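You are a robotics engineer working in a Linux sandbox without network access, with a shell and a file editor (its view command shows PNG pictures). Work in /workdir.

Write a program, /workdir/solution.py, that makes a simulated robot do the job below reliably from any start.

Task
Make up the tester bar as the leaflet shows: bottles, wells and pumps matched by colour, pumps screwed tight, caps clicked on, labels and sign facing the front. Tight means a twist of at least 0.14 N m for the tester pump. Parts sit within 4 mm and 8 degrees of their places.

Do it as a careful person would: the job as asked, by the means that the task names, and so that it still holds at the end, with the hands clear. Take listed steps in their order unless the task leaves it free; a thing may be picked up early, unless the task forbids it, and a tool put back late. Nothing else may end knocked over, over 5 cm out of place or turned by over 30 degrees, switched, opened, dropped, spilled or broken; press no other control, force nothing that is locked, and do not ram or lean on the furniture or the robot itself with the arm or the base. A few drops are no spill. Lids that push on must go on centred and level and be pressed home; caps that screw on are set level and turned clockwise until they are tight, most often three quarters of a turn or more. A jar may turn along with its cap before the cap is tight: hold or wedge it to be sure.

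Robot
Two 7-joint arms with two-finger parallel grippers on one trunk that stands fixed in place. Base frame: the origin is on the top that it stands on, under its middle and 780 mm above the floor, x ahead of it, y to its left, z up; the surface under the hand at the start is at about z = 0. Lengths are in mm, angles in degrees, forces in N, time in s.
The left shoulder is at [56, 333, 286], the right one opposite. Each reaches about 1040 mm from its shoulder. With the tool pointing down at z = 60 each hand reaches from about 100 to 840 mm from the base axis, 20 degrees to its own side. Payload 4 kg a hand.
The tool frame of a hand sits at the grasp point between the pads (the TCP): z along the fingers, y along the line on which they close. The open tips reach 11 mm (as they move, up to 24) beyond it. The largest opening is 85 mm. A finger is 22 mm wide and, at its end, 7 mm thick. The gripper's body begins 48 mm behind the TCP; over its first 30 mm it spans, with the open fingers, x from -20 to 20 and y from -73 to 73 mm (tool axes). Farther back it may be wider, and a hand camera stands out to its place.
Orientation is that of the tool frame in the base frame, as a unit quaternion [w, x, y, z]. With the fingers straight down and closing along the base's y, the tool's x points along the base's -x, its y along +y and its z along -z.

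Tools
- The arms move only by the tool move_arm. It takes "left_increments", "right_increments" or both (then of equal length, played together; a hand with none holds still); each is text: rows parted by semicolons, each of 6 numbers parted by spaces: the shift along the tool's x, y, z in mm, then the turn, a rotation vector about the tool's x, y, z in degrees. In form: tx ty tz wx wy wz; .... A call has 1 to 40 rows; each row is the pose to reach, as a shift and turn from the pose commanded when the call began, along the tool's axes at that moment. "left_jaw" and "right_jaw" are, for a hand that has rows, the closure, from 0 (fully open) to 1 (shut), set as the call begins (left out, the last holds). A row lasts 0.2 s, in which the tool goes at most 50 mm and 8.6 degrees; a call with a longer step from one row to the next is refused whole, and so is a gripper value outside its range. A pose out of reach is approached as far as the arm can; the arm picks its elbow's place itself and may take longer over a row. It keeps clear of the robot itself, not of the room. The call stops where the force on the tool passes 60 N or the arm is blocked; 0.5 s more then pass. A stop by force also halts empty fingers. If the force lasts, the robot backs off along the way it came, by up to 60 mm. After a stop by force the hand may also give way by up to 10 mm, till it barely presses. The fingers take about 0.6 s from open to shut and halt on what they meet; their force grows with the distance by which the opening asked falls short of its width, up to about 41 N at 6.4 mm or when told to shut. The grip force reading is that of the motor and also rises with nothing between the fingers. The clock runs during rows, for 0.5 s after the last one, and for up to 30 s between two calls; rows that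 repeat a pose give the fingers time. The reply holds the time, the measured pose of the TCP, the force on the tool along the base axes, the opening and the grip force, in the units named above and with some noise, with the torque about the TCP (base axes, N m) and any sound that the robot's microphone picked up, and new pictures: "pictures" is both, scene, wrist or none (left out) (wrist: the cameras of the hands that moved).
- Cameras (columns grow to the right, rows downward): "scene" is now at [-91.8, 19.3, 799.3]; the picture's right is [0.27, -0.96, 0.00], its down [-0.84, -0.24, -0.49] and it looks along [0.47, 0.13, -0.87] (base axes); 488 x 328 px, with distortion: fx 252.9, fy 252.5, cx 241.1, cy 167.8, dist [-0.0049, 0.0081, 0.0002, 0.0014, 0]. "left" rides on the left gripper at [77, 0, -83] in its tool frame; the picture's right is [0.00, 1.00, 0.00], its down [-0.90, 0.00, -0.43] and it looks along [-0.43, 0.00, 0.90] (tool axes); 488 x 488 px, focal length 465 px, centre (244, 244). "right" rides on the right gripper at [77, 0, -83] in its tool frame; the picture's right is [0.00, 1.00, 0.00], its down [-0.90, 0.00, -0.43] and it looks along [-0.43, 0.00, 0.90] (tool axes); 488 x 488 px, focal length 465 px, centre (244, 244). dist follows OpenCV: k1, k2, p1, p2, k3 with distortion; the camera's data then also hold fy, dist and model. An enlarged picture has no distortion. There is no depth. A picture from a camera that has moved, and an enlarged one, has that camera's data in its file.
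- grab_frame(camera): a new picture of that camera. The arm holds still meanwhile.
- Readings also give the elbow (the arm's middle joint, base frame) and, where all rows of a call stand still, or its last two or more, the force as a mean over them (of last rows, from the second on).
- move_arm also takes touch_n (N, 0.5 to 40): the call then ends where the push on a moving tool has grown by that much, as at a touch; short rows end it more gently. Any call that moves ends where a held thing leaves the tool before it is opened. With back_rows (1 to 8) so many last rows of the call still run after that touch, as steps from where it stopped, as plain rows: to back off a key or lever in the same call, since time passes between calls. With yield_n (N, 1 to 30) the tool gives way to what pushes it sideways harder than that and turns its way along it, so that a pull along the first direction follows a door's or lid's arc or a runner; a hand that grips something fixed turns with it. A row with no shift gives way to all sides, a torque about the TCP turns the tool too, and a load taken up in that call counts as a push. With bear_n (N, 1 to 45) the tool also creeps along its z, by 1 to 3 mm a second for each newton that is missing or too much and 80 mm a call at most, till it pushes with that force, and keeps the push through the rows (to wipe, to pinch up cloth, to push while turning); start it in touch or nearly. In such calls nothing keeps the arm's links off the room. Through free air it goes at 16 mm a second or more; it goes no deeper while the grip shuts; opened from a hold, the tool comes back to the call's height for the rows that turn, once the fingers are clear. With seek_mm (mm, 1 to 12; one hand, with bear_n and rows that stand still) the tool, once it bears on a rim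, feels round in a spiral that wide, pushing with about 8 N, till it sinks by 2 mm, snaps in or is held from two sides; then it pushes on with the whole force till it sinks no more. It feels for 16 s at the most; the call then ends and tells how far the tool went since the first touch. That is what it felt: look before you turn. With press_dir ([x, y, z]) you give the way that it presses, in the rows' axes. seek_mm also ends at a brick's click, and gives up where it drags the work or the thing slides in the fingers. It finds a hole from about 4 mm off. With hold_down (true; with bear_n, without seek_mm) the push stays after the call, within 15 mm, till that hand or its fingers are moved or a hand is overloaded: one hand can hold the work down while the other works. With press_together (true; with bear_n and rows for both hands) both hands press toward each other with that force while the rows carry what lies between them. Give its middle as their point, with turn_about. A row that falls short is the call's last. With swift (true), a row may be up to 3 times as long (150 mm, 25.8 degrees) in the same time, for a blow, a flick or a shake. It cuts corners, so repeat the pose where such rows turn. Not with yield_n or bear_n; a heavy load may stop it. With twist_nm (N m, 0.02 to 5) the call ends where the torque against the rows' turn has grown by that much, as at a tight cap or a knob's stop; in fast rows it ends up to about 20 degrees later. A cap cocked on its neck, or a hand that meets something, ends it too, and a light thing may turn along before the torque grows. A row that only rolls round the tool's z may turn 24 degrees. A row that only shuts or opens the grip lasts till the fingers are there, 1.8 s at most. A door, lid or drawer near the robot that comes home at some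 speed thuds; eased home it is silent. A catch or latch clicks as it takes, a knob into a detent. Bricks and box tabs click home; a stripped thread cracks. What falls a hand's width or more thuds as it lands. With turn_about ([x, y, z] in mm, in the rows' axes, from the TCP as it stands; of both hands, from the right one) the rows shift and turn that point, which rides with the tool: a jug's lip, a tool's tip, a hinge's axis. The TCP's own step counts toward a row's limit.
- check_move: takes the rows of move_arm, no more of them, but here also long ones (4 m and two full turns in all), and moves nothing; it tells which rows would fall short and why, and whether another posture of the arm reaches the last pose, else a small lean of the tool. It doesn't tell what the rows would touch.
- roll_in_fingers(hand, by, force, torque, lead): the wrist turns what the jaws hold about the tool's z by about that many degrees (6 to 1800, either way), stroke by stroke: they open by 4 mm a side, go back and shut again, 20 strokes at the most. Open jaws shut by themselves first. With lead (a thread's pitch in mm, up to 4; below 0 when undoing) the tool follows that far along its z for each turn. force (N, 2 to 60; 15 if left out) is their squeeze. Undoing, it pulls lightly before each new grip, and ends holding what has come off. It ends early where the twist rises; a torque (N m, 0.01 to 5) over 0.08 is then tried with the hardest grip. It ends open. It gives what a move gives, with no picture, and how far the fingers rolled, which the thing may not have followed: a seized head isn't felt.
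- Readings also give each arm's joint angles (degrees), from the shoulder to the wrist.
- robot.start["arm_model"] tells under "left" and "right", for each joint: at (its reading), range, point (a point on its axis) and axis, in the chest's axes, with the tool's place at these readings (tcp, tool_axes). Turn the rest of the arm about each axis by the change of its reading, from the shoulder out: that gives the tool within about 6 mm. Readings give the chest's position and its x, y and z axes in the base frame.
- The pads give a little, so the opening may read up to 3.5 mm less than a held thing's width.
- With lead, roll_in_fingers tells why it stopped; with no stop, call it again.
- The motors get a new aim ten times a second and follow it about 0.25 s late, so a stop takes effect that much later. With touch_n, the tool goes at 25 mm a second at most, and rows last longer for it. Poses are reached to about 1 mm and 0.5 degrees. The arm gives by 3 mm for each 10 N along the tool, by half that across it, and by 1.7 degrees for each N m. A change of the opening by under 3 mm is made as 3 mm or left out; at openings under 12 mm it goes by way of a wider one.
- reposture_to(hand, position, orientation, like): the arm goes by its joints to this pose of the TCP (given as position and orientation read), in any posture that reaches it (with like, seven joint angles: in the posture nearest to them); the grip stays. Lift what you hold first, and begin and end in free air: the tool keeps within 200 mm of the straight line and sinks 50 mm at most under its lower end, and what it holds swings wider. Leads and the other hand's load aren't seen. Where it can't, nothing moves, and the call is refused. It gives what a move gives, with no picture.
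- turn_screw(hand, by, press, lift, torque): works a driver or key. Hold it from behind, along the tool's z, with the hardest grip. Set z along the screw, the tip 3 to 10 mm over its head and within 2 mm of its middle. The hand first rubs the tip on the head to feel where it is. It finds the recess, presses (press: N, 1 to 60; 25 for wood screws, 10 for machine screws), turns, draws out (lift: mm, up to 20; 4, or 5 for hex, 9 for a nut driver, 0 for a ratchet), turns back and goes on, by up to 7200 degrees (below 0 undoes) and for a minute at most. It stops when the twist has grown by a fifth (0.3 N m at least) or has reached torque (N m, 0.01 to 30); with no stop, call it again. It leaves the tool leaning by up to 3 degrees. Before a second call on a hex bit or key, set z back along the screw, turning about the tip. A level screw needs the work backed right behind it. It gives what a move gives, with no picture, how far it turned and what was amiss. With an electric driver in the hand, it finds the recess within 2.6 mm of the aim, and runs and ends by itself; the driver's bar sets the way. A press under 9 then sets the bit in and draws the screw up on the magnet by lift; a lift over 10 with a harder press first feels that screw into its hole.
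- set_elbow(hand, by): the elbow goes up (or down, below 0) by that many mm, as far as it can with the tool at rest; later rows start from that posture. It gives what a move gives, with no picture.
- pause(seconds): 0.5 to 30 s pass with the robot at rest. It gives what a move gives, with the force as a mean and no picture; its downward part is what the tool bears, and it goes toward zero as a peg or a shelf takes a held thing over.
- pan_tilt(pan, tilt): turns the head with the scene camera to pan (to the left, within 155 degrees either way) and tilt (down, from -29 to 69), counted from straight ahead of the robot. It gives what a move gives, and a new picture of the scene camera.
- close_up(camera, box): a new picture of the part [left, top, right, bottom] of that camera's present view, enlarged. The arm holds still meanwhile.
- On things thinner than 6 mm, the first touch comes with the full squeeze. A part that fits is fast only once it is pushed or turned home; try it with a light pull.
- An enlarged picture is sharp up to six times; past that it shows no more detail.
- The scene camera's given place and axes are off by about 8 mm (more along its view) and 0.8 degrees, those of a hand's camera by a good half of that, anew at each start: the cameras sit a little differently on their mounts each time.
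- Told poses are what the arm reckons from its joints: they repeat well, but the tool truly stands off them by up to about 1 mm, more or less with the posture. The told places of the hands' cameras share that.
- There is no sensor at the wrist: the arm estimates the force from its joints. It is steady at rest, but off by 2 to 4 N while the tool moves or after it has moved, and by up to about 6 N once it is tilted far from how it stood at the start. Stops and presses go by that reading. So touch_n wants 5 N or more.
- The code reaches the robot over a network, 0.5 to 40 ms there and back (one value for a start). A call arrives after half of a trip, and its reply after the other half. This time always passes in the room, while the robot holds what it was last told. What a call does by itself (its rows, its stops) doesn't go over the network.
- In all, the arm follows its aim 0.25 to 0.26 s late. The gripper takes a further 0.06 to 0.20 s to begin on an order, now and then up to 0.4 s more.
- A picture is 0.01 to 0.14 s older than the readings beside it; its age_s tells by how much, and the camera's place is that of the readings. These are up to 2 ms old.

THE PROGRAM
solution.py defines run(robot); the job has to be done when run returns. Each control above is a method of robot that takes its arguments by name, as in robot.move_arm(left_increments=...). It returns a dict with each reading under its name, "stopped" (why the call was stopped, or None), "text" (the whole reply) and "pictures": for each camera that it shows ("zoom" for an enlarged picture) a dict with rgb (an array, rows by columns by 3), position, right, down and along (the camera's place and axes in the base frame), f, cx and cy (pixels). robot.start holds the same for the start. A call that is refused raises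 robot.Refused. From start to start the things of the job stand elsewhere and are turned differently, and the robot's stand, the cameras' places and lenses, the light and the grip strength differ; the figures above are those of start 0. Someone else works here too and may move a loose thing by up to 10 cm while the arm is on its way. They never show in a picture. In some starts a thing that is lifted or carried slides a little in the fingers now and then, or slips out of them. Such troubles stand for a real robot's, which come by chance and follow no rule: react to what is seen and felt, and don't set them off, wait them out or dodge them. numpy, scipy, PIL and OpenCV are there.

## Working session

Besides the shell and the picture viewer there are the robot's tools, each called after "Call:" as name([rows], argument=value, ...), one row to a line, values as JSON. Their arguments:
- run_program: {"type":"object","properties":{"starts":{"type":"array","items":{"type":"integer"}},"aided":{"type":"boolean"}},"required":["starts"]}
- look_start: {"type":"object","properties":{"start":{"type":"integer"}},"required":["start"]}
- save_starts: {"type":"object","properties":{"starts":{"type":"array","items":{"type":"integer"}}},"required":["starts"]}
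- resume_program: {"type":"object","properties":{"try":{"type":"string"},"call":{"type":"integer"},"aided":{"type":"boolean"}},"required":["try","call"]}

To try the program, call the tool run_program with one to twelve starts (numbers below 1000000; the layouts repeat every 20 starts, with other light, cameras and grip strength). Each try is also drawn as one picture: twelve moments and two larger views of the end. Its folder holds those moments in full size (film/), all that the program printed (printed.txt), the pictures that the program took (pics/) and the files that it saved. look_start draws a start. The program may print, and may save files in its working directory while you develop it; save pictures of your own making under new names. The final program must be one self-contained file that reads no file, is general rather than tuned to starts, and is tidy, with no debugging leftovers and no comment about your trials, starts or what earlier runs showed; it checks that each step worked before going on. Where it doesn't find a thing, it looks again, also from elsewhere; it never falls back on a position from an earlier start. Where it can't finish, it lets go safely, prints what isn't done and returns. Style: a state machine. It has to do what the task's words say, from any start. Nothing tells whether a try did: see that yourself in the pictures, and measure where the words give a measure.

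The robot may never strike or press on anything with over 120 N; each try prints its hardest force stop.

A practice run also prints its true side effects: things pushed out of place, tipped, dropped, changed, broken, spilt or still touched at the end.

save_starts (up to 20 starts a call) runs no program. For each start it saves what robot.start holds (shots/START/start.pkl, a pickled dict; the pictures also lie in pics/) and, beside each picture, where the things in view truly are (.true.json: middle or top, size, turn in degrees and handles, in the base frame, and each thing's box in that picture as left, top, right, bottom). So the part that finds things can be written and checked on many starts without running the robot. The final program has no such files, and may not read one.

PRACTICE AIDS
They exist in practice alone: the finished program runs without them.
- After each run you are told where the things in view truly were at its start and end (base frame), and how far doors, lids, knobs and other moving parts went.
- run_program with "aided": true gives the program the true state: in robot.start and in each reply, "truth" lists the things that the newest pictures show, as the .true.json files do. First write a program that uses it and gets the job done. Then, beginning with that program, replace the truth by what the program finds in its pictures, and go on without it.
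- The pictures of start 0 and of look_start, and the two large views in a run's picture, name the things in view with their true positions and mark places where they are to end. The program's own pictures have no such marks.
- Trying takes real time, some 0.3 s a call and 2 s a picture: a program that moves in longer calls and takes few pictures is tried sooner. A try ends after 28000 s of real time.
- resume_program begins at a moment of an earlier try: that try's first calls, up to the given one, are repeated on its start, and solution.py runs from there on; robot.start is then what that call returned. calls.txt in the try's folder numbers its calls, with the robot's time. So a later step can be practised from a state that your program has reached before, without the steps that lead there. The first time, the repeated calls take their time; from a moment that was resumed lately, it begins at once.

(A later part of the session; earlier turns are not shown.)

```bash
            except (Trouble, self.robot.Refused) as trouble:
                print('%s: %s' % (state.name.lower(), trouble))
                self.troubles += 1
                state = State.END if state is State.FINISH else State.FINISH if self.troubles > 40 else State.RECOVER
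        missing = [self.name(task) for task in self.tasks if not task.done]
        print('Not done: ' + ', '.join(missing) if missing else 'The tester bar is made up.')

    # ---- helpers

    def name(self, task):
        colours = self.world.colours
        return task.kind.name if task.well is None else '%s of the %s well' % (
            task.kind.name, colours[task.well] if colours else 'number %d' % (task.well + 1))

    def planner(self, part=None):
        return Planner(self.world, self.arm, part, self.failures)

    def below(self, task):
        """The tasks at the same well that come before a task."""
        return [other for other in self.tasks[:self.tasks.index(task)] if other.well == task.well]

    def goal(self, task):
        bar = self.bars.get(self.arm, self.world.bar)
        if task.kind is SIGNS:
            return bar @ shift(SLOT_AHEAD)
        if task.kind is BOTTLES:
            return bar @ well_place(task.well)
        return shift(*self.below(task)[-1].part.pose[:2, 3], bar[2, 3] + task.kind.seat)

    def targets(self, task):
        goal = self.goal(task)
        return [goal @ turn(z=yaw) for yaw in ALL_ROUND] if task.kind.shape.round else [goal]

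    def travel(self, goal):
        arm, carried = self.arm, self.part if self.holding else None
        balls = hand_balls(arm.opening)
        if carried:
            load = carried.shape.balls
            balls = np.vstack([balls, np.c_[apply(inverse(self.plan.hold), load[:, :3]), load[:, 3]]])
        arm.travel(goal, Obstacles(self.world.blocks(carried) + self.world.clutter), balls)

    def park(self):
        arm = self.arm
        self.travel(shift(*arm.shoulder[:2] + [110, 380 * arm.sign], 380) @ downward(40 * arm.sign))

    def use(self, arm):
        """One arm works at a time, while the other waits at its own side."""
        if arm is not self.arm:
            self.park()
            self.arm = arm

    def picture(self):
        self.arm.move(self.arm.pose, rest=0)
        return View(self.arm, self.robot.grab_frame(camera=self.arm.side)['pictures'][self.arm.side])

    def look_from(self, options):
        """A view from the best of (penalty, arm, pose)."""
        arm, pose = self.planner().best_pose(options, FULL_OPENING)
        self.use(arm)
        self.travel(pose)
        if arm.opening < 80:
            arm.set_opening(FULL_OPENING)
        return self.picture()

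    def look_at(self, point, distance, slope=0.0, sides=ALL_ROUND, arms=None):
        """A view of a point from one of some sides, which may be given with penalties."""
        options = []
        for arm, side, nearer in itertools.product(arms or self.arms, sides, (0, 50)):
            pose = arm.view_pose(point, side, distance - nearer, slope)
            angles = arm.angles_for(pose)
            if angles is not None:
                penalty = sides[side] if isinstance(sides, dict) else 0.0
                options.append((penalty + nearer / 5 + abs(angles - arm.angles).sum() / 100, arm, pose))
        if not options:
            raise Trouble('no camera gets there')
        return self.look_from(options)

    def look_twice(self, point, arms=None):
        first = self.look_at(point, 480, arms=arms)
        return first, self.look_at(point, 440, 20, arms=[self.arm])

    def calibrate(self):
        """Finds the bar with the working arm's camera, and from views of it how that camera sits on its hand."""
        arm, world = self.arm, self.world
        for spot in BAR_SPOTS if world.bar is None else [world.bar[:2, 3] + [20, 0]] * 2:
            overview = self.look_at((*spot, 0), 530, arms=[arm])
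            balance_white(overview)
            bar = find_bar(overview)
            if bar is not None:
                break
        else:
            raise Trouble('the tester bar is not in sight')
        world.bar = bar if world.bar is None else world.bar
        rim = shift(*apply(bar @ well_place(3), [0, 0, WELL_DEPTH]))
        outward = heading(rim[:2, 3] - arm.shoulder[:2])
        views = [overview]
        for side, lean, distance in ((90, 0, 80), (90, 25, 110), (-90, -25, 110), (-90, 0, 80)):
            options = [(abs(extra) / 5 + farther / 5, arm, rim @ downward(outward + side + extra, lean) @ shift(z=-distance - farther))
                       for extra in (0, -25, 25, -50, 50) for farther in (0, 30, 60, 100)]
            views.append(self.look_from(options))
        for search in (16, 5, 5, 0):
            bar = shift(*bar[:2, 3], WELL_FLOOR) @ turn(z=heading(bar[:2, 0]))
            bar = fit(WELL_PIECES, bar, (bar, (10, 10, 1, 0, 0, 3)), views, 1.5, search, calibrate=True)
        if min(merit(view, WELL, 'tinted', bar @ well_place(3)) for view in views) < PLAUSIBLE:
            raise Trouble('the views of the bar disagree')
        world.bar = self.bars[arm] = bar
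        world.colours = well_colours(overview, bar)
        return overview

    def search(self, parts):
        """Looks for parts where they were last seen, and then all over the counter, until they are found."""
        near = [part.last_seen[:2] for part in parts if part.pose is None and part.last_seen is not None]
        spots = sorted(PART_SPOTS, key=lambda spot: np.linalg.norm(spot - near[0])) if near else PART_SPOTS
        for spot in near + list(spots):
            if all(part.pose is not None for part in parts):
                return
            try:
                views = self.look_twice((*spot, 20))
            except Trouble:
                continue
            self.recheck(views[0])
            self.world.identify([views])

    def recheck(self, view):
        """Brings the loose parts in a view up to date; tells which of them it has judged."""
        judged = [part for part in self.world.known() if part.loose and self.world.in_sight(part, view)]
        for part in judged:
            if not self.world.confirm(part, view):
                part.lose(part.middle)
        return judged

    def orient(self, part):
        """Makes out a part's printed face or a cap's open end, looking at one side and, in doubt, at the other."""
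        if part.kind is PUMPS:
            return
        flip = shift(z=34) @ turn(y=180) if part.kind is CAPS else turn(z=180)
        sides, evidence = [part.pose, part.pose @ flip], 0.0
        while sides and abs(evidence) < 0.75:
            fronts = [-pose[:3, 2] if part.kind is CAPS else pose[:3, 0] for pose in sides]
            fronts = [front for front in fronts if front[2] > -0.5]
            if not fronts:
                break
            level = abs(fronts[0][2]) < 0.5
            around = {heading(front) + extra: abs(extra) / 4 for front in fronts for extra in (0, -15, 15, -30, 30)}
            distance, slope = (240, 36) if part.kind is CAPS else (330, 30)
            view = self.look_at(part.middle, distance, slope * level, around if level else ALL_ROUND)
            if not self.world.confirm(part, view):
                part.lose(part.middle)
                return
            eye = apply(inverse(part.pose), view.camera[:3, 3]) - part.shape.middle
            facing = (-eye[2] if part.kind is CAPS else eye[0]) > 0
            pose = part.pose if facing else part.pose @ flip
            if part.kind is CAPS:
                near = self.enlarged(view, pose[:3, 3], 30)
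                seen = fit(part.pieces, part.pose, resting_slack(CAP, part.pose, 1, 0), [near], 1.0)
                found = hollow_evidence(near, seen if facing else seen @ flip)
            else:
                found = print_evidence(view, part, pose)
            evidence += found if facing else -found
            sides = [side for side in sides if difference(side, pose)[1] > 90]
        if evidence < 0:
            part.pose = part.pose @ flip
        part.oriented = True

    def enlarged(self, view, point, half_width):
        pixel, half = view.project(point), half_width * view.scale(point)
        box = np.clip(np.r_[pixel - half, pixel + half], 0, view.rgb.shape[0]).astype(int).tolist()
        return View(self.arm, self.robot.close_up(camera=self.arm.side, box=box)['pictures']['zoom'])

    def must_hold(self, reply=None):
        if self.arm.opening < self.plan.width - (3.0 if self.part.kind is CAPS else 3.8):
            raise Trouble('the %s is not in the fingers' % self.part)

    def grip_in(self, view):
        """Corrects the hold by what a view shows of the part in the fingers. Tells whether it had slid."""
        part, tool = self.part, view.tool
        expected, pads = tool @ inverse(self.plan.hold), tool @ shift(z=14)
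        view.cover([])
        spin = 0.0 if part.shape.round else 2.0
        seen = expected
        for search in (10, 3):
            seen = fit(part.pieces, seen, (pads, (4, 0.3, 4, 0.3, 6, spin)), [view], 2.5, search)
        if merit(view, part.shape, part.paint, seen) < PLAUSIBLE - 0.1:
            raise Trouble('the %s has shifted too far in the fingers' % part)
        ends = np.array([[0, 0, part.shape.blocks[0][0]], [0, 0, part.shape.blocks[-1][1]]])
        slid = np.linalg.norm(apply(seen, ends) - apply(expected, ends), axis=1).max() > 3.0
        self.probe('grip', expected=expected, seen=seen, view=view)
        if not slid:
            seen = fit(part.pieces, expected, (pads, (0.5, 0.2, 0.4, 0.1, 0.3, spin)), [view], 1.5)
        self.plan.hold, part.pose = inverse(seen) @ tool, seen
        return slid

    def target_in(self, view):
        """Corrects the target by what a view shows of the place, beside the part in the fingers."""
        task, goal = self.task, self.goal(self.task)
        under = [other.part for other in self.below(task)]
        self.world.hide_nearer(view, goal[:3, 3], under)
        if under:
            pieces = [(part.shape, part.paint, inverse(goal) @ part.pose) for part in under[-1:]]
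        else:
            pieces = [(shape, paint, inverse(goal) @ self.bars[self.arm] @ place) for shape, paint, place in WELL_PIECES]
            pieces = pieces if task.kind is BOTTLES else [(SLOT, 'white', np.eye(4))]
        slack = (1.5, 1.5, 0, 0, 0, 0) if task.kind is not SIGNS else (0.5, 0.5, 0, 0, 0, 0)
        seen = fit(pieces, goal, (goal, slack), [view], 1.5, 0 if task.kind is SIGNS else 3)
        self.probe('target', goal=goal, seen=seen, view=view, pieces=pieces)
        self.plan.target[:3, 3] = seen[:3, 3]

    def probe(self, tag, **values):
        pass

    def let_go(self):
        arm = self.arm
        arm.set_opening(self.plan.width + RELEASE_GAP)
        self.holding = False
        arm.move(raised(arm.pose, 15), pace=8)
        arm.move(arm.lifted_to(arm.pose, arm.pose[2, 3] + HOVER - 15), rest=1)

    def push(self, depth, force):
        """Presses down by a force, but no deeper than `depth`; notes a cap's click."""
        reply = self.arm.move(raised(self.arm.pose, -depth), pace=2.5, touch_n=force)
        self.snapped |= 'snap' in reply['text'] or 'click' in reply['text']
        self.probe('push', reply=reply)

    # ---- states

    def start(self):
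        for arm in self.arms:
            arm.move(raised(arm.pose, max(380 - arm.pose[2, 3], 0)), opening=FULL_OPENING)
            angles = arm.angles_for(arm.pose)
            angles[6] = np.clip(angles[6], -150, 150)
            arm.swing_to(arm.pose_at(angles))
        return State.SURVEY

    def survey(self):
        world, overviews, pairs = self.world, [], []
        for arm, spot in zip(self.arms, PART_SPOTS):
            self.use(arm)
            overviews.append(self.calibrate())
            pairs.append(self.look_twice((*spot, 20), [arm]))
        world.locate_leaflet(overviews + [view for pair in pairs for view in pair])
        world.identify(pairs)
        for view, _ in pairs:
            world.note_clutter(view)
        return State.CHOOSE

    def choose(self):
        """Takes up the leaflet's next step: looks over its parts afresh and picks the one that is easiest to get."""
        self.task = None
        ready = [task for task in self.tasks if not task.done and task.troubles < MOST_TROUBLES
                 and all(other.done for other in self.below(task))]
        if not ready:
            return State.REVIEW
        tasks = [task for task in ready if task.kind is ready[0].kind]
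        self.task = tasks[0]
        for task in tasks:
            if task.part:
                self.task, self.part = task, task.part
                return State.SCREW if task.kind is PUMPS else State.PRESS
        pairs = [(task, part) for task in tasks for part in self.world.parts if part.kind is task.kind and part.loose
                 and (part.kind is SIGNS or part.colour == self.world.colours[task.well] or part.kind is CAPS and task is tasks[0])]
        parts = [part for _, part in pairs]
        unseen = [part for part in parts if part.pose is not None]
        while unseen:
            group = [part.middle for part in unseen if np.linalg.norm(part.middle - unseen[0].middle) < 160]
            judged = self.recheck(self.look_at(np.mean(group, 0), 380))
            unseen = [part for part in unseen[1:] if part not in judged]
        self.search(parts)
        for part in parts:
            if part.pose is not None and not part.oriented:
                self.orient(part)
        plans = [(self.planner(part).route(self.targets(task)), task, part) for task, part in pairs if part.pose is not None]
        plans = [entry for entry in plans if entry[0]]
        if not plans:
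            self.task.troubles += 2
            raise Trouble('no %s can be got for its place' % self.task.kind.name)
        self.plan, self.task, self.part = min(plans, key=lambda entry: entry[0].cost)
        return State.PICK

    def pick(self):
        part, plan = self.part, self.plan
        self.use(plan.arm)
        arm = self.arm
        self.failures.append((arm, part.pose @ plan.hold))
        self.travel(raised(part.pose @ plan.hold, HOVER))
        arm.set_opening(plan.width + PICK_GAP)
        before = part.pose
        if not self.world.confirm(part, self.picture()) or difference(before, part.pose)[1] > 15:
            self.failures.pop()
            part.lose(part.middle)
            raise Trouble('the %s is no longer where it was' % part)
        tool = part.pose @ plan.hold
        arm.move(raised(tool, HOVER - 10))
        arm.move(raised(tool, 6), pace=5, touch_n=TOUCH)
        if arm.pose[2, 3] > tool[2, 3] + 9:
            raise Trouble('the hand met something on its way to the %s' % part)
        arm.move(tool, pace=3, rest=1)
        arm.settle(tool)
        held = inverse(arm.pose) @ part.pose
        arm.set_opening(plan.width - part.kind.squeeze)
        self.probe('closed')
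        if not plan.width - 3.8 < arm.opening < plan.width + 2.5:
            raise Trouble('the fingers did not close well on the %s' % part)
        plan.hold = inverse(shift(y=-apply(held, [0, 0, part.kind.grip_height])[1]) @ held)
        self.holding, self.seatings, self.snapped = True, 0, False
        self.failures.pop()
        arm.move(raised(arm.pose, 20), pace=5)
        self.must_hold()
        return State.CARRY

    def carry(self):
        """Brings the part over its target and looks at both, the pump a second time from closer."""
        arm, plan, kind = self.arm, self.plan, self.part.kind
        heights = [20.0] if not plan.final else [kind.entry + 14, 34.0] if kind is PUMPS else [kind.entry + 14]
        for height in heights:
            for _ in range(3):
                over = raised(plan.target @ plan.hold, height)
                if arm.leeway(over) < -2:
                    raise Trouble('the target is out of reach with this hold')
                if difference(arm.pose, over)[0] > 90 or height == heights[0] and difference(arm.pose, over)[0] > 25:
                    self.travel(over)
                else:
                    arm.move(over, pace=6, rest=1, touch_n=TOUCH)
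                self.must_hold()
                view = self.picture()
                slid = self.grip_in(view)
                if plan.final:
                    self.target_in(view)
                if not slid:
                    break
            aim = plan.target @ plan.hold
            arm.settle(raised(aim, arm.pose[2, 3] - aim[2, 3]))
        return State.SEAT

    def seat(self):
        """Lowers the part until it touches; where it catches on a rim, tries again a little to the side."""
        arm, plan, kind = self.arm, self.plan, self.part.kind
        aim = plan.target @ plan.hold
        sideways = turn(z=heading(aim[:2, 1]) + 90)
        height = min(arm.pose[2, 3] - aim[2, 3], (9 if kind is PUMPS else kind.entry) + 4) if plan.final else 6.0
        self.seatings += 1
        for poke in POKES:
            goal = shift(*apply(sideways, [*poke, 0])) @ aim
            arm.move(raised(goal, height), pace=6, rest=1)
            arm.settle(raised(goal, height))
            reply = arm.move(raised(goal, -6), pace=3, touch_n=TOUCH)
            self.snapped |= 'snap' in reply['text']
            self.must_hold()
            gap = arm.pose[2, 3] - aim[2, 3]
            self.probe('poke', poke=poke, gap=gap, reply=reply, goal=goal)
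            if gap < (kind.leftover if plan.final else 4.0):
                return State.RELEASE
            height = gap + 4
        arm.move(raised(aim, kind.entry + 14 if plan.final else 20), pace=8)
        if self.seatings >= 3:
            raise Trouble('the %s does not go into its place' % self.part)
        return State.CARRY

    def release(self):
        arm, part, plan = self.arm, self.part, self.plan
        part.pose, part.views = shift(*(arm.pose @ inverse(plan.hold))[:2, 3] - plan.target[:2, 3]) @ plan.target, []
        if plan.final and part.kind is CAPS:
            for force in (16, 12):
                if not self.snapped:
                    self.push(force / 3 + 4, force)
            arm.move(raised(arm.pose, max(arm.force[2], 0) * 0.3))
        self.let_go()
        if not plan.final:
            return State.CHOOSE
        self.task.part, part.loose = part, False
        return State.CHECK

    def check(self):
        """Looks whether the part stands in its place, once the fingers are off it."""
        task, part, view = self.task, self.part, self.picture()
        self.world.hide_nearer(view, part.middle, [part] + [other.part for other in self.below(task)])
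        goal = self.goal(task)
        seen = fit(part.pieces, part.pose, resting_slack(part.shape, part.pose, 2, 0), [view], 2.0, 4.0)
        quality = merit(view, part.shape, part.paint, seen)
        distance, angle = difference(goal, seen)
        self.probe('check', seen=seen, view=view, quality=quality, distance=distance, angle=angle)
        if quality < PLAUSIBLE - 0.1 or distance > 3.5 or angle > 7 and not part.shape.round:
            task.part = None
            part.lose(part.middle)
            raise Trouble('the %s is not in its place' % part)
        part.pose = seen
        if part.kind is PUMPS:
            return State.SCREW
        if part.kind is CAPS and not self.snapped:
            return State.PRESS
        task.done = True
        print('%s: done' % self.name(task))
        return State.CHOOSE

    def screw(self):
        """Turns the pump clockwise, stroke by stroke, until the twist that it holds is well over the one asked for."""
        task, part = self.task, self.part
        seated = shift(*part.pose[:2, 3], self.goal(task)[2, 3])
        arm, hold = self.planner(part).screwing(seated)
        self.use(arm)
        self.plan = Plan(0, arm, hold, 30)
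        self.travel(raised(seated @ hold, HOVER))
        arm.set_opening(30 + PICK_GAP)
        view = self.picture()
        view.cover([])
        part.pose = fit(part.pieces, part.pose, resting_slack(PUMP, part.pose, 2, 0), [view], 2.0, 4.0)
        seated[:2, 3] = part.pose[:2, 3]

        def tool_at(angle, turned):
            return raised(seated @ turn(z=-angle) @ hold, -min(THREAD_PITCH * turned / 360, THREAD_TRAVEL))

        turned = 360 * (seated[2, 3] - part.pose[2, 3]) / THREAD_PITCH
        arm.move(raised(tool_at(0, turned), 6), pace=5, touch_n=TOUCH)
        if arm.pose[2, 3] > tool_at(0, turned)[2, 3] + 9:
            raise Trouble('the hand met something on its way to the %s' % part)
        for _ in range(11):
            arm.move(tool_at(0, turned), rest=1)
            arm.settle(tool_at(0, turned))
            arm.set_opening(0)
            self.must_hold()
            start = arm.pose
            reply = arm.play([tool_at(angle, turned + angle) for angle in np.arange(6, STROKE + 1, 6)], twist_nm=0.3)
            angle, loaded = difference(start, arm.pose)[1], arm.torque[2]
            turned += angle
            part.pose = raised(seated, -min(THREAD_PITCH * turned / 360, THREAD_TRAVEL))
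            arm.set_opening(30 + RELEASE_GAP)
            twist = loaded - arm.torque[2]
            self.probe('stroke', reply=reply, turned=turned, twist=twist)
            if abs(twist) > TIGHT_TWIST and turned > 270:
                self.let_go()
                part.pose = raised(seated, -THREAD_TRAVEL)
                task.done = True
                print('%s: done, twist %.2f N m' % (self.name(task), abs(twist)))
                return State.CHOOSE
            arm.play([tool_at(back, turned) for back in np.linspace(angle, 0, 2 + int(angle / 8))[1:]])
        raise Trouble('the %s does not get tight' % part)

    def press(self):
        """Presses a cap home with the shut fingertips."""
        task, part = self.task, self.part
        top = shift(*part.pose[:2, 3], self.goal(task)[2, 3] + 34)
        options = [(0.4 * abs(lean), arm, top @ downward(side, lean) @ shift(-9 * np.sign(lean), 0, -finger_reach(0)))
                   for arm in self.arms for side in ALL_ROUND for lean in (0, 10, -10, 20, -20)]
        arm, tool = self.planner(part).best_pose(options, 0.0)
        self.use(arm)
        self.travel(raised(tool, 25))
        arm.set_opening(0)
        arm.move(raised(tool, -4), pace=3, touch_n=TOUCH)
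        self.snapped = False
        for force in (20, 20):
            if not self.snapped:
                self.push(force / 3 + 4, force)
        depth = arm.pose[2, 3] - tool[2, 3]
        arm.move(raised(tool, 40), pace=10)
        if not self.snapped and depth > 2.5:
            raise Trouble('the cap does not click on')
        task.done = True
        print('%s: done' % self.name(task))
        return State.CHOOSE

    def recover(self):
        """Frees the hand after a trouble: a part still in it is set down, one that has gone is sought again."""
        arm, part = self.arm, self.part
        if self.task:
            self.task.troubles += 1
        if self.holding:
            self.holding = False
            if arm.opening > self.plan.width - 3.0:
                self.holding = True
                self.put_down()
            else:
                part.lose(arm.pose[:3, 3])
        if arm.opening < 60:
            arm.set_opening(arm.opening + 12)
        arm.move(arm.lifted_to(arm.pose, arm.pose[2, 3] + HOVER), pace=12)
        return State.CHOOSE if len(self.bars) == 2 else State.SURVEY if self.troubles < 3 else State.FINISH

    def put_down(self):
        """Sets the part in the fingers down on the free mat, as it hangs."""
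        arm, part, plan = self.arm, self.part, self.plan
        part.pose = arm.pose @ inverse(plan.hold)
        planner = self.planner(part)
        places = [place @ turn(z=yaw) for place in planner.resting_places() for yaw in (ALL_ROUND if part.shape.round else [0])]
        costs = [planner.placing(arm, plan.hold, plan.width, [place], HOVER)[0] + difference(place, part.pose)[1] / 10 for place in places]
        if costs and min(costs) < math.inf:
            tool = places[int(np.argmin(costs))] @ plan.hold
            self.travel(raised(tool, 35))
            arm.move(raised(tool, -10), pace=4, touch_n=TOUCH)
        where = arm.pose[:3, 3]
        self.let_go()
        part.lose(where)

    def review(self):
        return State.FINISH

    def finish(self):
        if self.holding:
            self.put_down()
        self.park()
        return State.END


def run(robot):
    Job(robot).run()
E
python3 - <<'E'
s=open('/workdir/src/p1_geometry.py').read().replace("import itertools","import enum\nimport itertools")
open('/workdir/src/p1_geometry.py','w').write(s)
s=open('/workdir/src/p2_arm.py').read()
s=s.replace("""        if difference(self.pose, start)[0] > 2:
            self.move(start)
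""","""        if difference(self.pose, start)[0] > 2:
            self.go(start)
""").replace("                        self.move(part_way)","                        self.go(part_way)").replace("            self.move(end)\n","            self.go(end)\n")
s=s.replace("""        if self.move(goal, rest=1)['stopped'] or difference(self.pose, goal)[0] > 8:
            raise Trouble('the %s arm fell short of its aim' % self.side)
""","        self.go(goal, rest=1)\n")
s=s.replace('''    def settle(self''','''    def go(self, goal, **options):
        """A move through free air, which has to arrive."""
        stopped = self.move(goal, **options)['stopped']
        if stopped or difference(self.pose, goal)[0] > 8:
            raise Trouble('the %s arm fell short of its aim (%s)' % (self.side, stopped or 'out of reach'))

    def settle(self''')
s=s.replace("raise Trouble('the %s arm was stopped on its way' % self.side)","raise Trouble('the %s arm was stopped on its way (%s)' % (self.side, reply['stopped']))")
open('/workdir/src/p2_arm.py','w').write(s)
s=open('/workdir/src/p5_world.py').read()
s=s.replace("""            starts = [(colour, pixel) for colour in sorted(colours)
                      for pixel in seeds(view, 'white' if kind is PUMPS else colour, levels[-1] / 2 + 30, kind.patch)[:8]]
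            starts = starts[:len(starts) // len(colours)] if kind is PUMPS else starts
            view.hidden = other.hidden = None
            view.cover([]), other.cover([])
""","""            starts = [(paint, pixel) for paint in paints for pixel in seeds(view, paint, levels[-1] / 2 + 30, kind.patch)[:8]]
            view.hidden, other.hidden = view.fingers, other.fingers
""").replace("        levels = [MAT] + [RACK]","        paints = ['white'] * (kind is PUMPS) + sorted(colours)\n        levels = [MAT] + [RACK]")
open('/workdir/src/p5_world.py','w').write(s)
E
cat > dev/wrap.py <<'E'


# ======== development wrapper
import pickle, time, traceback, re
np.set_printoptions(suppress=True, precision=1, linewidth=200)
LOG = open('log.txt', 'w')
T0 = time.process_time()
DUMP = []
def log(*a):
    print(*a, file=LOG, flush=True)
class Spy:
    def __init__(s, robot):
        s._r = robot; s.start = robot.start; s.Refused = robot.Refused; s.n = 0; s.clock = 0; s.truth = []; s.pics = 0
    def __getattr__(s, name):
        f = getattr(s._r, name)
        def g(**k):
            try: r = f(**k)
            except s._r.Refused as e:
                log('   REFUSED', name, str(e)[:150]); raise
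            s.n += 1; s.clock = r.get('clock', s.clock)
            if r.get('pictures'): s.truth = r.get('truth', []); s.pics += 1
            st = r.get('stopped'); h = re.search(r'heard[^\n]*', r['text'])
            if (st and 'touch_n' not in k and 'twist_nm' not in k) or h: log('   #%d' % s.n, name, 'STOP' if st else '', str(st or '')[:120], h.group(0)[:60] if h else '')
            return r
        return g
def shot(job, tag, view, things):
    im = np.clip(view.rgb * 1.15, 0, 255).astype(np.uint8)[:, :, ::-1].copy()
    for sh, c, p in things:
        for u in Outline(view, sh, c, p).pixels - .5: cv2.circle(im, (int(u[0] * 16), int(u[1] * 16)), 8, (255, 0, 255), -1, cv2.LINE_AA, 4)
    cv2.imwrite('d%04d_%s.jpg' % (job.robot.n, tag), im)
def probe(self, tag, **v):
    a, p = self.arm, self.part; pre = '  #%d %s' % (self.robot.n, tag)
    if tag == 'grip':
        pads = v['view'].tool @ shift(z=14)
        log(pre, as_step(inverse(pads) @ v['seen'] @ inverse(v['expected']) @ pads), 'm %.2f' % merit(v['view'], p.shape, p.paint, v['seen']), 'open', a.opening)
    elif tag == 'target':
        log(pre, v['seen'][:2, 3] - v['goal'][:2, 3], 'm %.2f' % max(merit(v['view'], s, c, v['seen'] @ q) for s, c, q in v['pieces']))
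        h = v['view'].hidden; v['view'].hidden = v['view'].fingers
        shot(self, tag, v['view'], [(s, c, v['seen'] @ q) for s, c, q in v['pieces']] + [(p.shape, p.paint, p.pose)])
    elif tag == 'poke': log(pre, v['poke'], 'gap %.1f' % v['gap'], 'lat', a.pose[:2, 3] - v['goal'][:2, 3], 'F', a.force, 'touch' if v['reply']['stopped'] else 'NO TOUCH')
    elif tag == 'push': log(pre, 'z %.1f' % (a.pose @ inverse(self.plan.hold))[2, 3], 'F', a.force, self.snapped)
    elif tag == 'closed': log(pre, 'open', a.opening, 'F', a.force)
    elif tag == 'check':
        log(pre, 'm %.2f d %.1f a %.1f' % (v['quality'], v['distance'], v['angle'])); shot(self, tag, v['view'], [(p.shape, p.paint, v['seen'])])
    elif tag == 'stroke': log(pre, '%.0f tw %.2f' % (v['turned'], v['twist']), 'F', np.array(v['reply'][a.side + '_contact_force']), 'STOP' if v['reply']['stopped'] else '')
    else: log(pre, v)
Job.probe = probe
def traced(name):
    f = getattr(Job, name)
    def g(self):
        extra = ''
        if name == 'pick':
            P = self.plan; t = self.part.pose @ P.hold; u = P.target @ P.hold
            extra = '%s %s at %s slant %.0f w%.0f cost %.0f lean %.0f/%.0f side %.0f/%.0f %s well %s' % (P.arm.side, self.part, self.part.middle, slant(self.part.pose), P.width, P.cost, 180 - slant(t), 180 - slant(u), heading(t[:2, 0]), heading(u[:2, 0]), 'final' if P.final else 'STAGE', self.task.well)
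        if name in ('pick', 'recover', 'screw', 'press', 'survey', 'review', 'finish'): log('#%d t=%.0f cpu=%.0f %s %s' % (self.robot.n, self.robot.clock, time.process_time() - T0, name.upper(), extra))
        try: r = f(self)
        except Trouble as e:
            log('TROUBLE #%d' % self.robot.n, name, e); raise
        if name == 'survey':
            for arm in self.arms: log(' ', arm.side, 'mount', arm.mount, 'bar', self.bars[arm][:3, 3], '%.1f' % heading(self.bars[arm][:2, 0]))
            log(' ', self.world.colours, 'leaflet', None if self.world.leaflet is None else apply(self.world.leaflet, [-97, 0, 0]), 'clutter', [(inverse(b[0])[:2, 3].round().tolist(), np.round(b[1][:2]).tolist()) for b in self.world.clutter])
            log(' ', ' | '.join('%s %s' % (q, None if q.pose is None else q.middle) for q in self.world.parts))
        return r
    setattr(Job, name, g)
for s_ in State:
    if s_ is not State.END: traced(s_.name.lower())
def spy_on(name):
    f = globals()[name]
    def g(*a):
        r = f(*a); log('  ', name, '%.2f' % r)
        if name == 'hollow_evidence': cv2.imwrite('h%d_%.2f.jpg' % (time.process_time() * 10, r), a[0].rgb[:, :, ::-1])
        return r
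    globals()[name] = g
spy_on('print_evidence'); spy_on('hollow_evidence')
def run(robot):
    job = Job(Spy(robot))
    try: job.run()
    except Exception:
        log(traceback.format_exc()); raise
    log('END calls %d pics %d t=%.0f' % (job.robot.n, job.robot.pics, job.robot.clock), [job.name(t) for t in job.tasks if not t.done])
E
cat > build.sh <<'E'
#!/bin/bash
cd /workdir
if [ "$1" = dev ]; then cat src/p*.py dev/wrap.py > solution.py; else cat src/p*.py > solution.py; fi
python3 -m py_compile solution.py && wc -l solution.py
E
chmod +x build.sh; ./build.sh dev; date
```

```text
1738 solution.py
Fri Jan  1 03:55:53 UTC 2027
```

Call:
run_program(starts=[0])

```text
start 0: the program ran to its end; ended at 3550 s after 2931 calls; force stops 0; side effects: none; picture: runs/012_start0/film.png
truly, at the start (base frame, mm): tester bottle middle [335.0, 615.0, 66.0], turned -82.0 degrees; tester bottle middle [413.0, 610.0, 66.0], turned -104.0 degrees; tester bottle middle [340.0, 525.0, 66.0], turned -70.0 degrees; tester bottle middle [415.0, 522.0, 66.0], turned -96.0 degrees; tester sign middle [245.0, 575.0, 29.0], turned -90.0 degrees; tester pump middle [440.0, -171.0, 79.0], turned -90.0 degrees; dust cap middle [217.0, -168.0, 25.0], turned 180.0 degrees; tester pump middle [370.0, -171.0, 79.0], turned -90.0 degrees; dust cap middle [217.0, -240.0, 25.0], turned 180.0 degrees; tester pump middle [440.0, -241.0, 79.0], turned -90.0 degrees; dust cap middle [281.0, -168.0, 25.0], turned 180.0 degrees; tester pump middle [370.0, -241.0, 79.0], turned -90.0 degrees; dust cap middle [281.0, -240.0, 25.0], turned 180.0 degrees; flip lid middle [655.0, 65.0, 265.0], turned to -0.0 degrees (shut 0.0, open 165.0); flip lid middle [655.0, -107.0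, 270.0], turned to -0.0 degrees (shut 0.0, open 165.0); conditioner bottle middle [581.0, 158.0, 161.0], turned -89.0 degrees
truly, at the end (base frame, mm): tester bottle middle [261.0, 387.0, 82.0], turned -91.0 degrees; tester bottle middle [260.0, 308.0, 82.0], turned -89.0 degrees; tester bottle middle [259.0, 231.0, 82.0], turned -89.0 degrees; tester bottle middle [260.0, 152.0, 82.0], turned -91.0 degrees; tester sign middle [245.0, 575.0, 29.0], turned -90.0 degrees; tester pump middle [261.0, 387.0, 107.0], turned 108.0 degrees; dust cap middle [217.0, -168.0, 25.0], turned 180.0 degrees; tester pump middle [260.0, 308.0, 107.0], turned -128.0 degrees; dust cap middle [217.0, -240.0, 25.0], turned 180.0 degrees; tester pump middle [259.0, 231.0, 107.0], turned -128.0 degrees; dust cap middle [281.0, -168.0, 25.0], turned 180.0 degrees; tester pump middle [260.0, 152.0, 107.0], turned 149.0 degrees; dust cap middle [281.0, -240.0, 25.0], turned 180.0 degrees; hair towel middle [72.0, 878.0, 29.0], its own corners [[171.0, 935.0, 3.0], [51.0, 852.0, 5.0], [-33.0, 941.0, 3.0], [194.0, 868.0, 9.0]], 19% lying open; lab beaker middle [395.0, 725.0, 48.0], turned 180.0 degrees
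truly, parts that move: flip lid turns from 0 (shut) to 165 (open) degrees: -0 at the start, -0 to -0 on the way, -0 at the end; flip lid turns from 0 (shut) to 165 (open) degrees: -0 at the start, -0 to -0 on the way, -0 at the end; flip lid turns from 0 (shut) to 165 (open) degrees: -0 at the start, -0 to -0 on the way, -0 at the end; price checker switch slides from 0 (shut) to 14 (open) mm: 0 at the start, 0 to 0 on the way, 0 at the end; flip lid turns from 0 (shut) to 165 (open) degrees: -0 at the start, -0 to -0 on the way, -0 at the end; ticket printer switch slides from 0 (shut) to 14 (open) mm: 0 at the start, 0 to 0 on the way, 0 at the end; print key slides from 0 (shut) to 4 (open) mm: -0 at the start, -0 to -0 on the way, -0 at the end; kitchen scale tare button slides from 0 (shut) to 2 (open) mm: -0 at the start, -0 to -0 on the way, -0 at the end
bottle of the green well: done
bottle of the yellow well: done
bottle of the brown well: done
bottle of the orange well: done
screw: the green pump does not get tight
screw: the green pump does not get tight
screw: the green pump does not get tight
screw: the green pump does not get tight
screw: the green pump does not get tight
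screw: the green pump does not get tight
screw: the green pump does not get tight
screw: the orange pump does not get tight
screw: the orange pump does not get tight
screw: the orange pump does not get tight
screw: the orange pump does not get tight
screw: the orange pump does not get tight
screw: the orange pump does not get tight
screw: the orange pump does not get tight
screw: the brown pump does not get tight
screw: the brown pump does not get tight
screw: the brown pump does not get tight
screw: the brown pump does not get tight
screw: the brown pump does not get tight
screw: the brown pump does not get tight
screw: the brown pump does not get tight
screw: the yellow pump does not get tight
screw: the yellow pump does not get tight
screw: the yellow pump does not get tight
screw: the yellow pump does not get tight
screw: the yellow pump does not get tight
screw: the yellow pump does not get tight
screw: the yellow pump does not get tight
choose: no sign can be got for its place
choose: no sign can be got for its place
choose: no sign can be got for its place
Not done: pump of the brown well, pump of the orange well, pump of the yellow well, pump of the green well, cap of the brown well, cap of the orange well, cap of the yellow well, cap of the green well, sign
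```

```bash
cd /workdir && head -75 runs/012_start0/log.txt | cut -c1-220; grep -n "TROUBLE\|REFUSED\|heard" runs/012_start0/log.txt | grep -v "get tight" | cut -c1-200 | head -20
```

```text
#4 t=4 cpu=0 SURVEY 
  right mount [-1.5 -4.1 -1.6 -0.4  0.2 -0.1] bar [259.3 270.7  23.2] -179.8
  left mount [-1.7 -1.2 -1.1  0.1  0.2  0.3] bar [260.2 269.4  23.6] 179.8
  ['brown', 'orange', 'yellow', 'green'] leaflet [422.2 239.3  -0.4] clutter [([352.0, -143.0], [17.0, 12.0]), ([257.0, -313.0], [30.0, 18.0]), ([356.0, -270.0], [12.0, 18.0]), ([419.0, -207.0], [74.0, 76.0])]
  brown bottle [335.5 614.1  66. ] | orange bottle [413.3 609.   66. ] | yellow bottle [340.1 524.3  66. ] | green bottle [415.1 521.   66. ] | brown pump [ 440.6 -170.4  117.1] | orange pump [ 370.2 -170.4  117.4] | yel
   print_evidence -1.00
   print_evidence 1.00
   print_evidence 1.00
   print_evidence 1.00
#97 t=164 cpu=12 PICK left green bottle at [414.8 521.2  66. ] slant 0 w32 cost 6 lean 0/0 side 85/90 final well 3
  #109 closed open 30.8 F [ 1.3 -3.   2.6]
  #116 grip [-0.5 -0.1  2.2 -0.2  0.7 -1.4] m 0.70 open 30.8
  #116 target [-0.1  0.1] m 0.94
  #121 poke (0, 0) gap 0.5 lat [ 0.4 -0.2] F [ 0.8 -1.5  1.5] touch
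  #126 check m 0.80 d 0.9 a 0.0
#133 t=214 cpu=13 PICK left yellow bottle at [339.7 524.3  66. ] slant 0 w32 cost 3 lean 0/0 side 110/90 final well 2
  #145 closed open 30.8 F [ 3.5 -2.8  1.6]
  #152 grip [ 7.7 -0.   2.6 -0.   1.2 -0.6] m 0.43 open 30.8
  #152 target [-0.1  0.3] m 0.95
  #155 grip [-8.9 -0.1  0.2  0.  -0.7 -0.9] m 0.76 open 30.8
  #155 target [-0.1  0.2] m 0.95
  #158 grip [ 0.   0.1  0.1  0.   0.  -0.3] m 0.75 open 30.8
  #158 target [-0.2  0.2] m 0.95
  #164 poke (0, 0) gap -1.1 lat [-0.5 -0.2] F [ 1.  -2.7  2.1] touch
  #169 check m 0.75 d 1.2 a 0.7
#175 t=264 cpu=14 PICK left brown bottle at [335.1 614.7  66. ] slant 0 w32 cost 8 lean 15/15 side 98/90 final well 0
  #187 closed open 30.8 F [0.9 0.1 1.7]
  #193 grip [-1.8 -0.7  1.8 -0.1  0.7  0.1] m 0.58 open 30.8
  #193 target [-0.9 -0.1] m 0.87
  #199 poke (0, 0) gap 0.3 lat [0.  0.4] F [0.2 0.5 1.6] touch
  #204 check m 0.69 d 0.8 a 1.5
#210 t=306 cpu=14 PICK left orange bottle at [413.2 609.5  66. ] slant 0 w32 cost 9 lean 15/15 side 74/90 final well 1
  #222 closed open 30.8 F [ 1.8 -4.   2. ]
  #229 grip [-1.3 -0.1  1.5  0.1  0.4 -0.9] m 0.74 open 30.8
  #229 target [-0.4  0.3] m 0.96
  #236 poke (0, 0) gap -0.0 lat [ 0.1 -0.1] F [-0.3 -4.2  3.4] touch
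  #241 check m 0.80 d 0.8 a 2.3
#247 t=355 cpu=15 PICK left green pump at [ 369.5 -241.4  117.8] slant 0 w30 cost 3 lean 0/0 side 40/100 final well 3
  #259 closed open 29.6 F [ 2.1 -2.3  1. ]
  #266 grip [ 1.  -0.1 -1.2 -0.1 -0.8 -0. ] m 0.71 open 29.6
  #266 target [-0.1  0.5] m 0.64
  #271 grip [ 0.8 -0.1 -1.  -0.1 -0.4  0. ] m 0.73 open 29.6
  #271 target [0.  0.3] m 0.71
  #275 poke (0, 0) gap -0.9 lat [-0.6  0.2] F [ 1.2 -1.9  2.4] touch
  #280 check m 0.81 d 0.7 a 60.0
#280 t=400 cpu=16 SCREW 
  #292 stroke 120 tw 0.03 F [ 2.3 -1.2  1.3] 
  #300 stroke 240 tw 0.00 F [ 2.  -1.9  1.9] 
  #308 stroke 359 tw -0.06 F [-1.9 -3.4  2.3] 
  #316 stroke 478 tw 0.00 F [ 0.2 -2.6  2.3] 
  #324 stroke 546 tw 0.00 F [ 1.  -2.1  1.4] STOP
  #332 stroke 550 tw -0.01 F [ 1.9 -0.8  1.3] STOP
  #340 stroke 557 tw 0.01 F [ 1.5 -1.9  2.2] STOP
  #345 stroke 561 tw 0.01 F [ 1.7 -1.5  1.7] STOP
  #350 stroke 566 tw 0.00 F [ 2.1 -4.   1.3] STOP
  #357 stroke 570 tw 0.00 F [ 1.  -1.5  0.2] STOP
  #362 stroke 576 tw 0.00 F [ 1.8 -0.6  1. ] STOP
TROUBLE #363 screw the green pump does not get tight
#363 t=523 cpu=16 RECOVER 
#365 t=526 cpu=16 SCREW 
  #378 stroke 567 tw -0.03 F [ 1.6 -2.2  1. ] STOP
  #386 stroke 572 tw -0.01 F [-0.5 -0.9  0.4] STOP
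  #394 stroke 577 tw 0.01 F [ 1.4 -1.8  0.5] STOP
  #402 stroke 582 tw 0.01 F [-0.7  0.7  0.8] STOP
  #408 stroke 587 tw 0.01 F [ 1.  -1.9  0.8] STOP
  #416 stroke 592 tw -0.02 F [1.3 0.1 2.4] STOP
  #424 stroke 598 tw 0.01 F [ 1.2 -1.4  1. ] STOP
  #432 stroke 603 tw 0.01 F [ 0.2 -2.8 -0.2] STOP
  #440 stroke 608 tw -0.02 F [-0.2  0.  -0.2] STOP
  #448 stroke 612 tw 0.00 F [ 0.8 -2.2  1.1] STOP
  #456 stroke 617 tw -0.01 F [ 2.3 -1.5 -0.5] STOP
TROUBLE #457 screw the green pump does not get tight
#457 t=627 cpu=16 RECOVER 
#459 t=630 cpu=16 SCREW 
  #472 stroke 568 tw -0.02 F [ 1.7 -2.5  0.4] STOP
465:TROUBLE #2914 choose no sign can be got for its place
467:TROUBLE #2921 choose no sign can be got for its place
469:TROUBLE #2926 choose no sign can be got for its place
```

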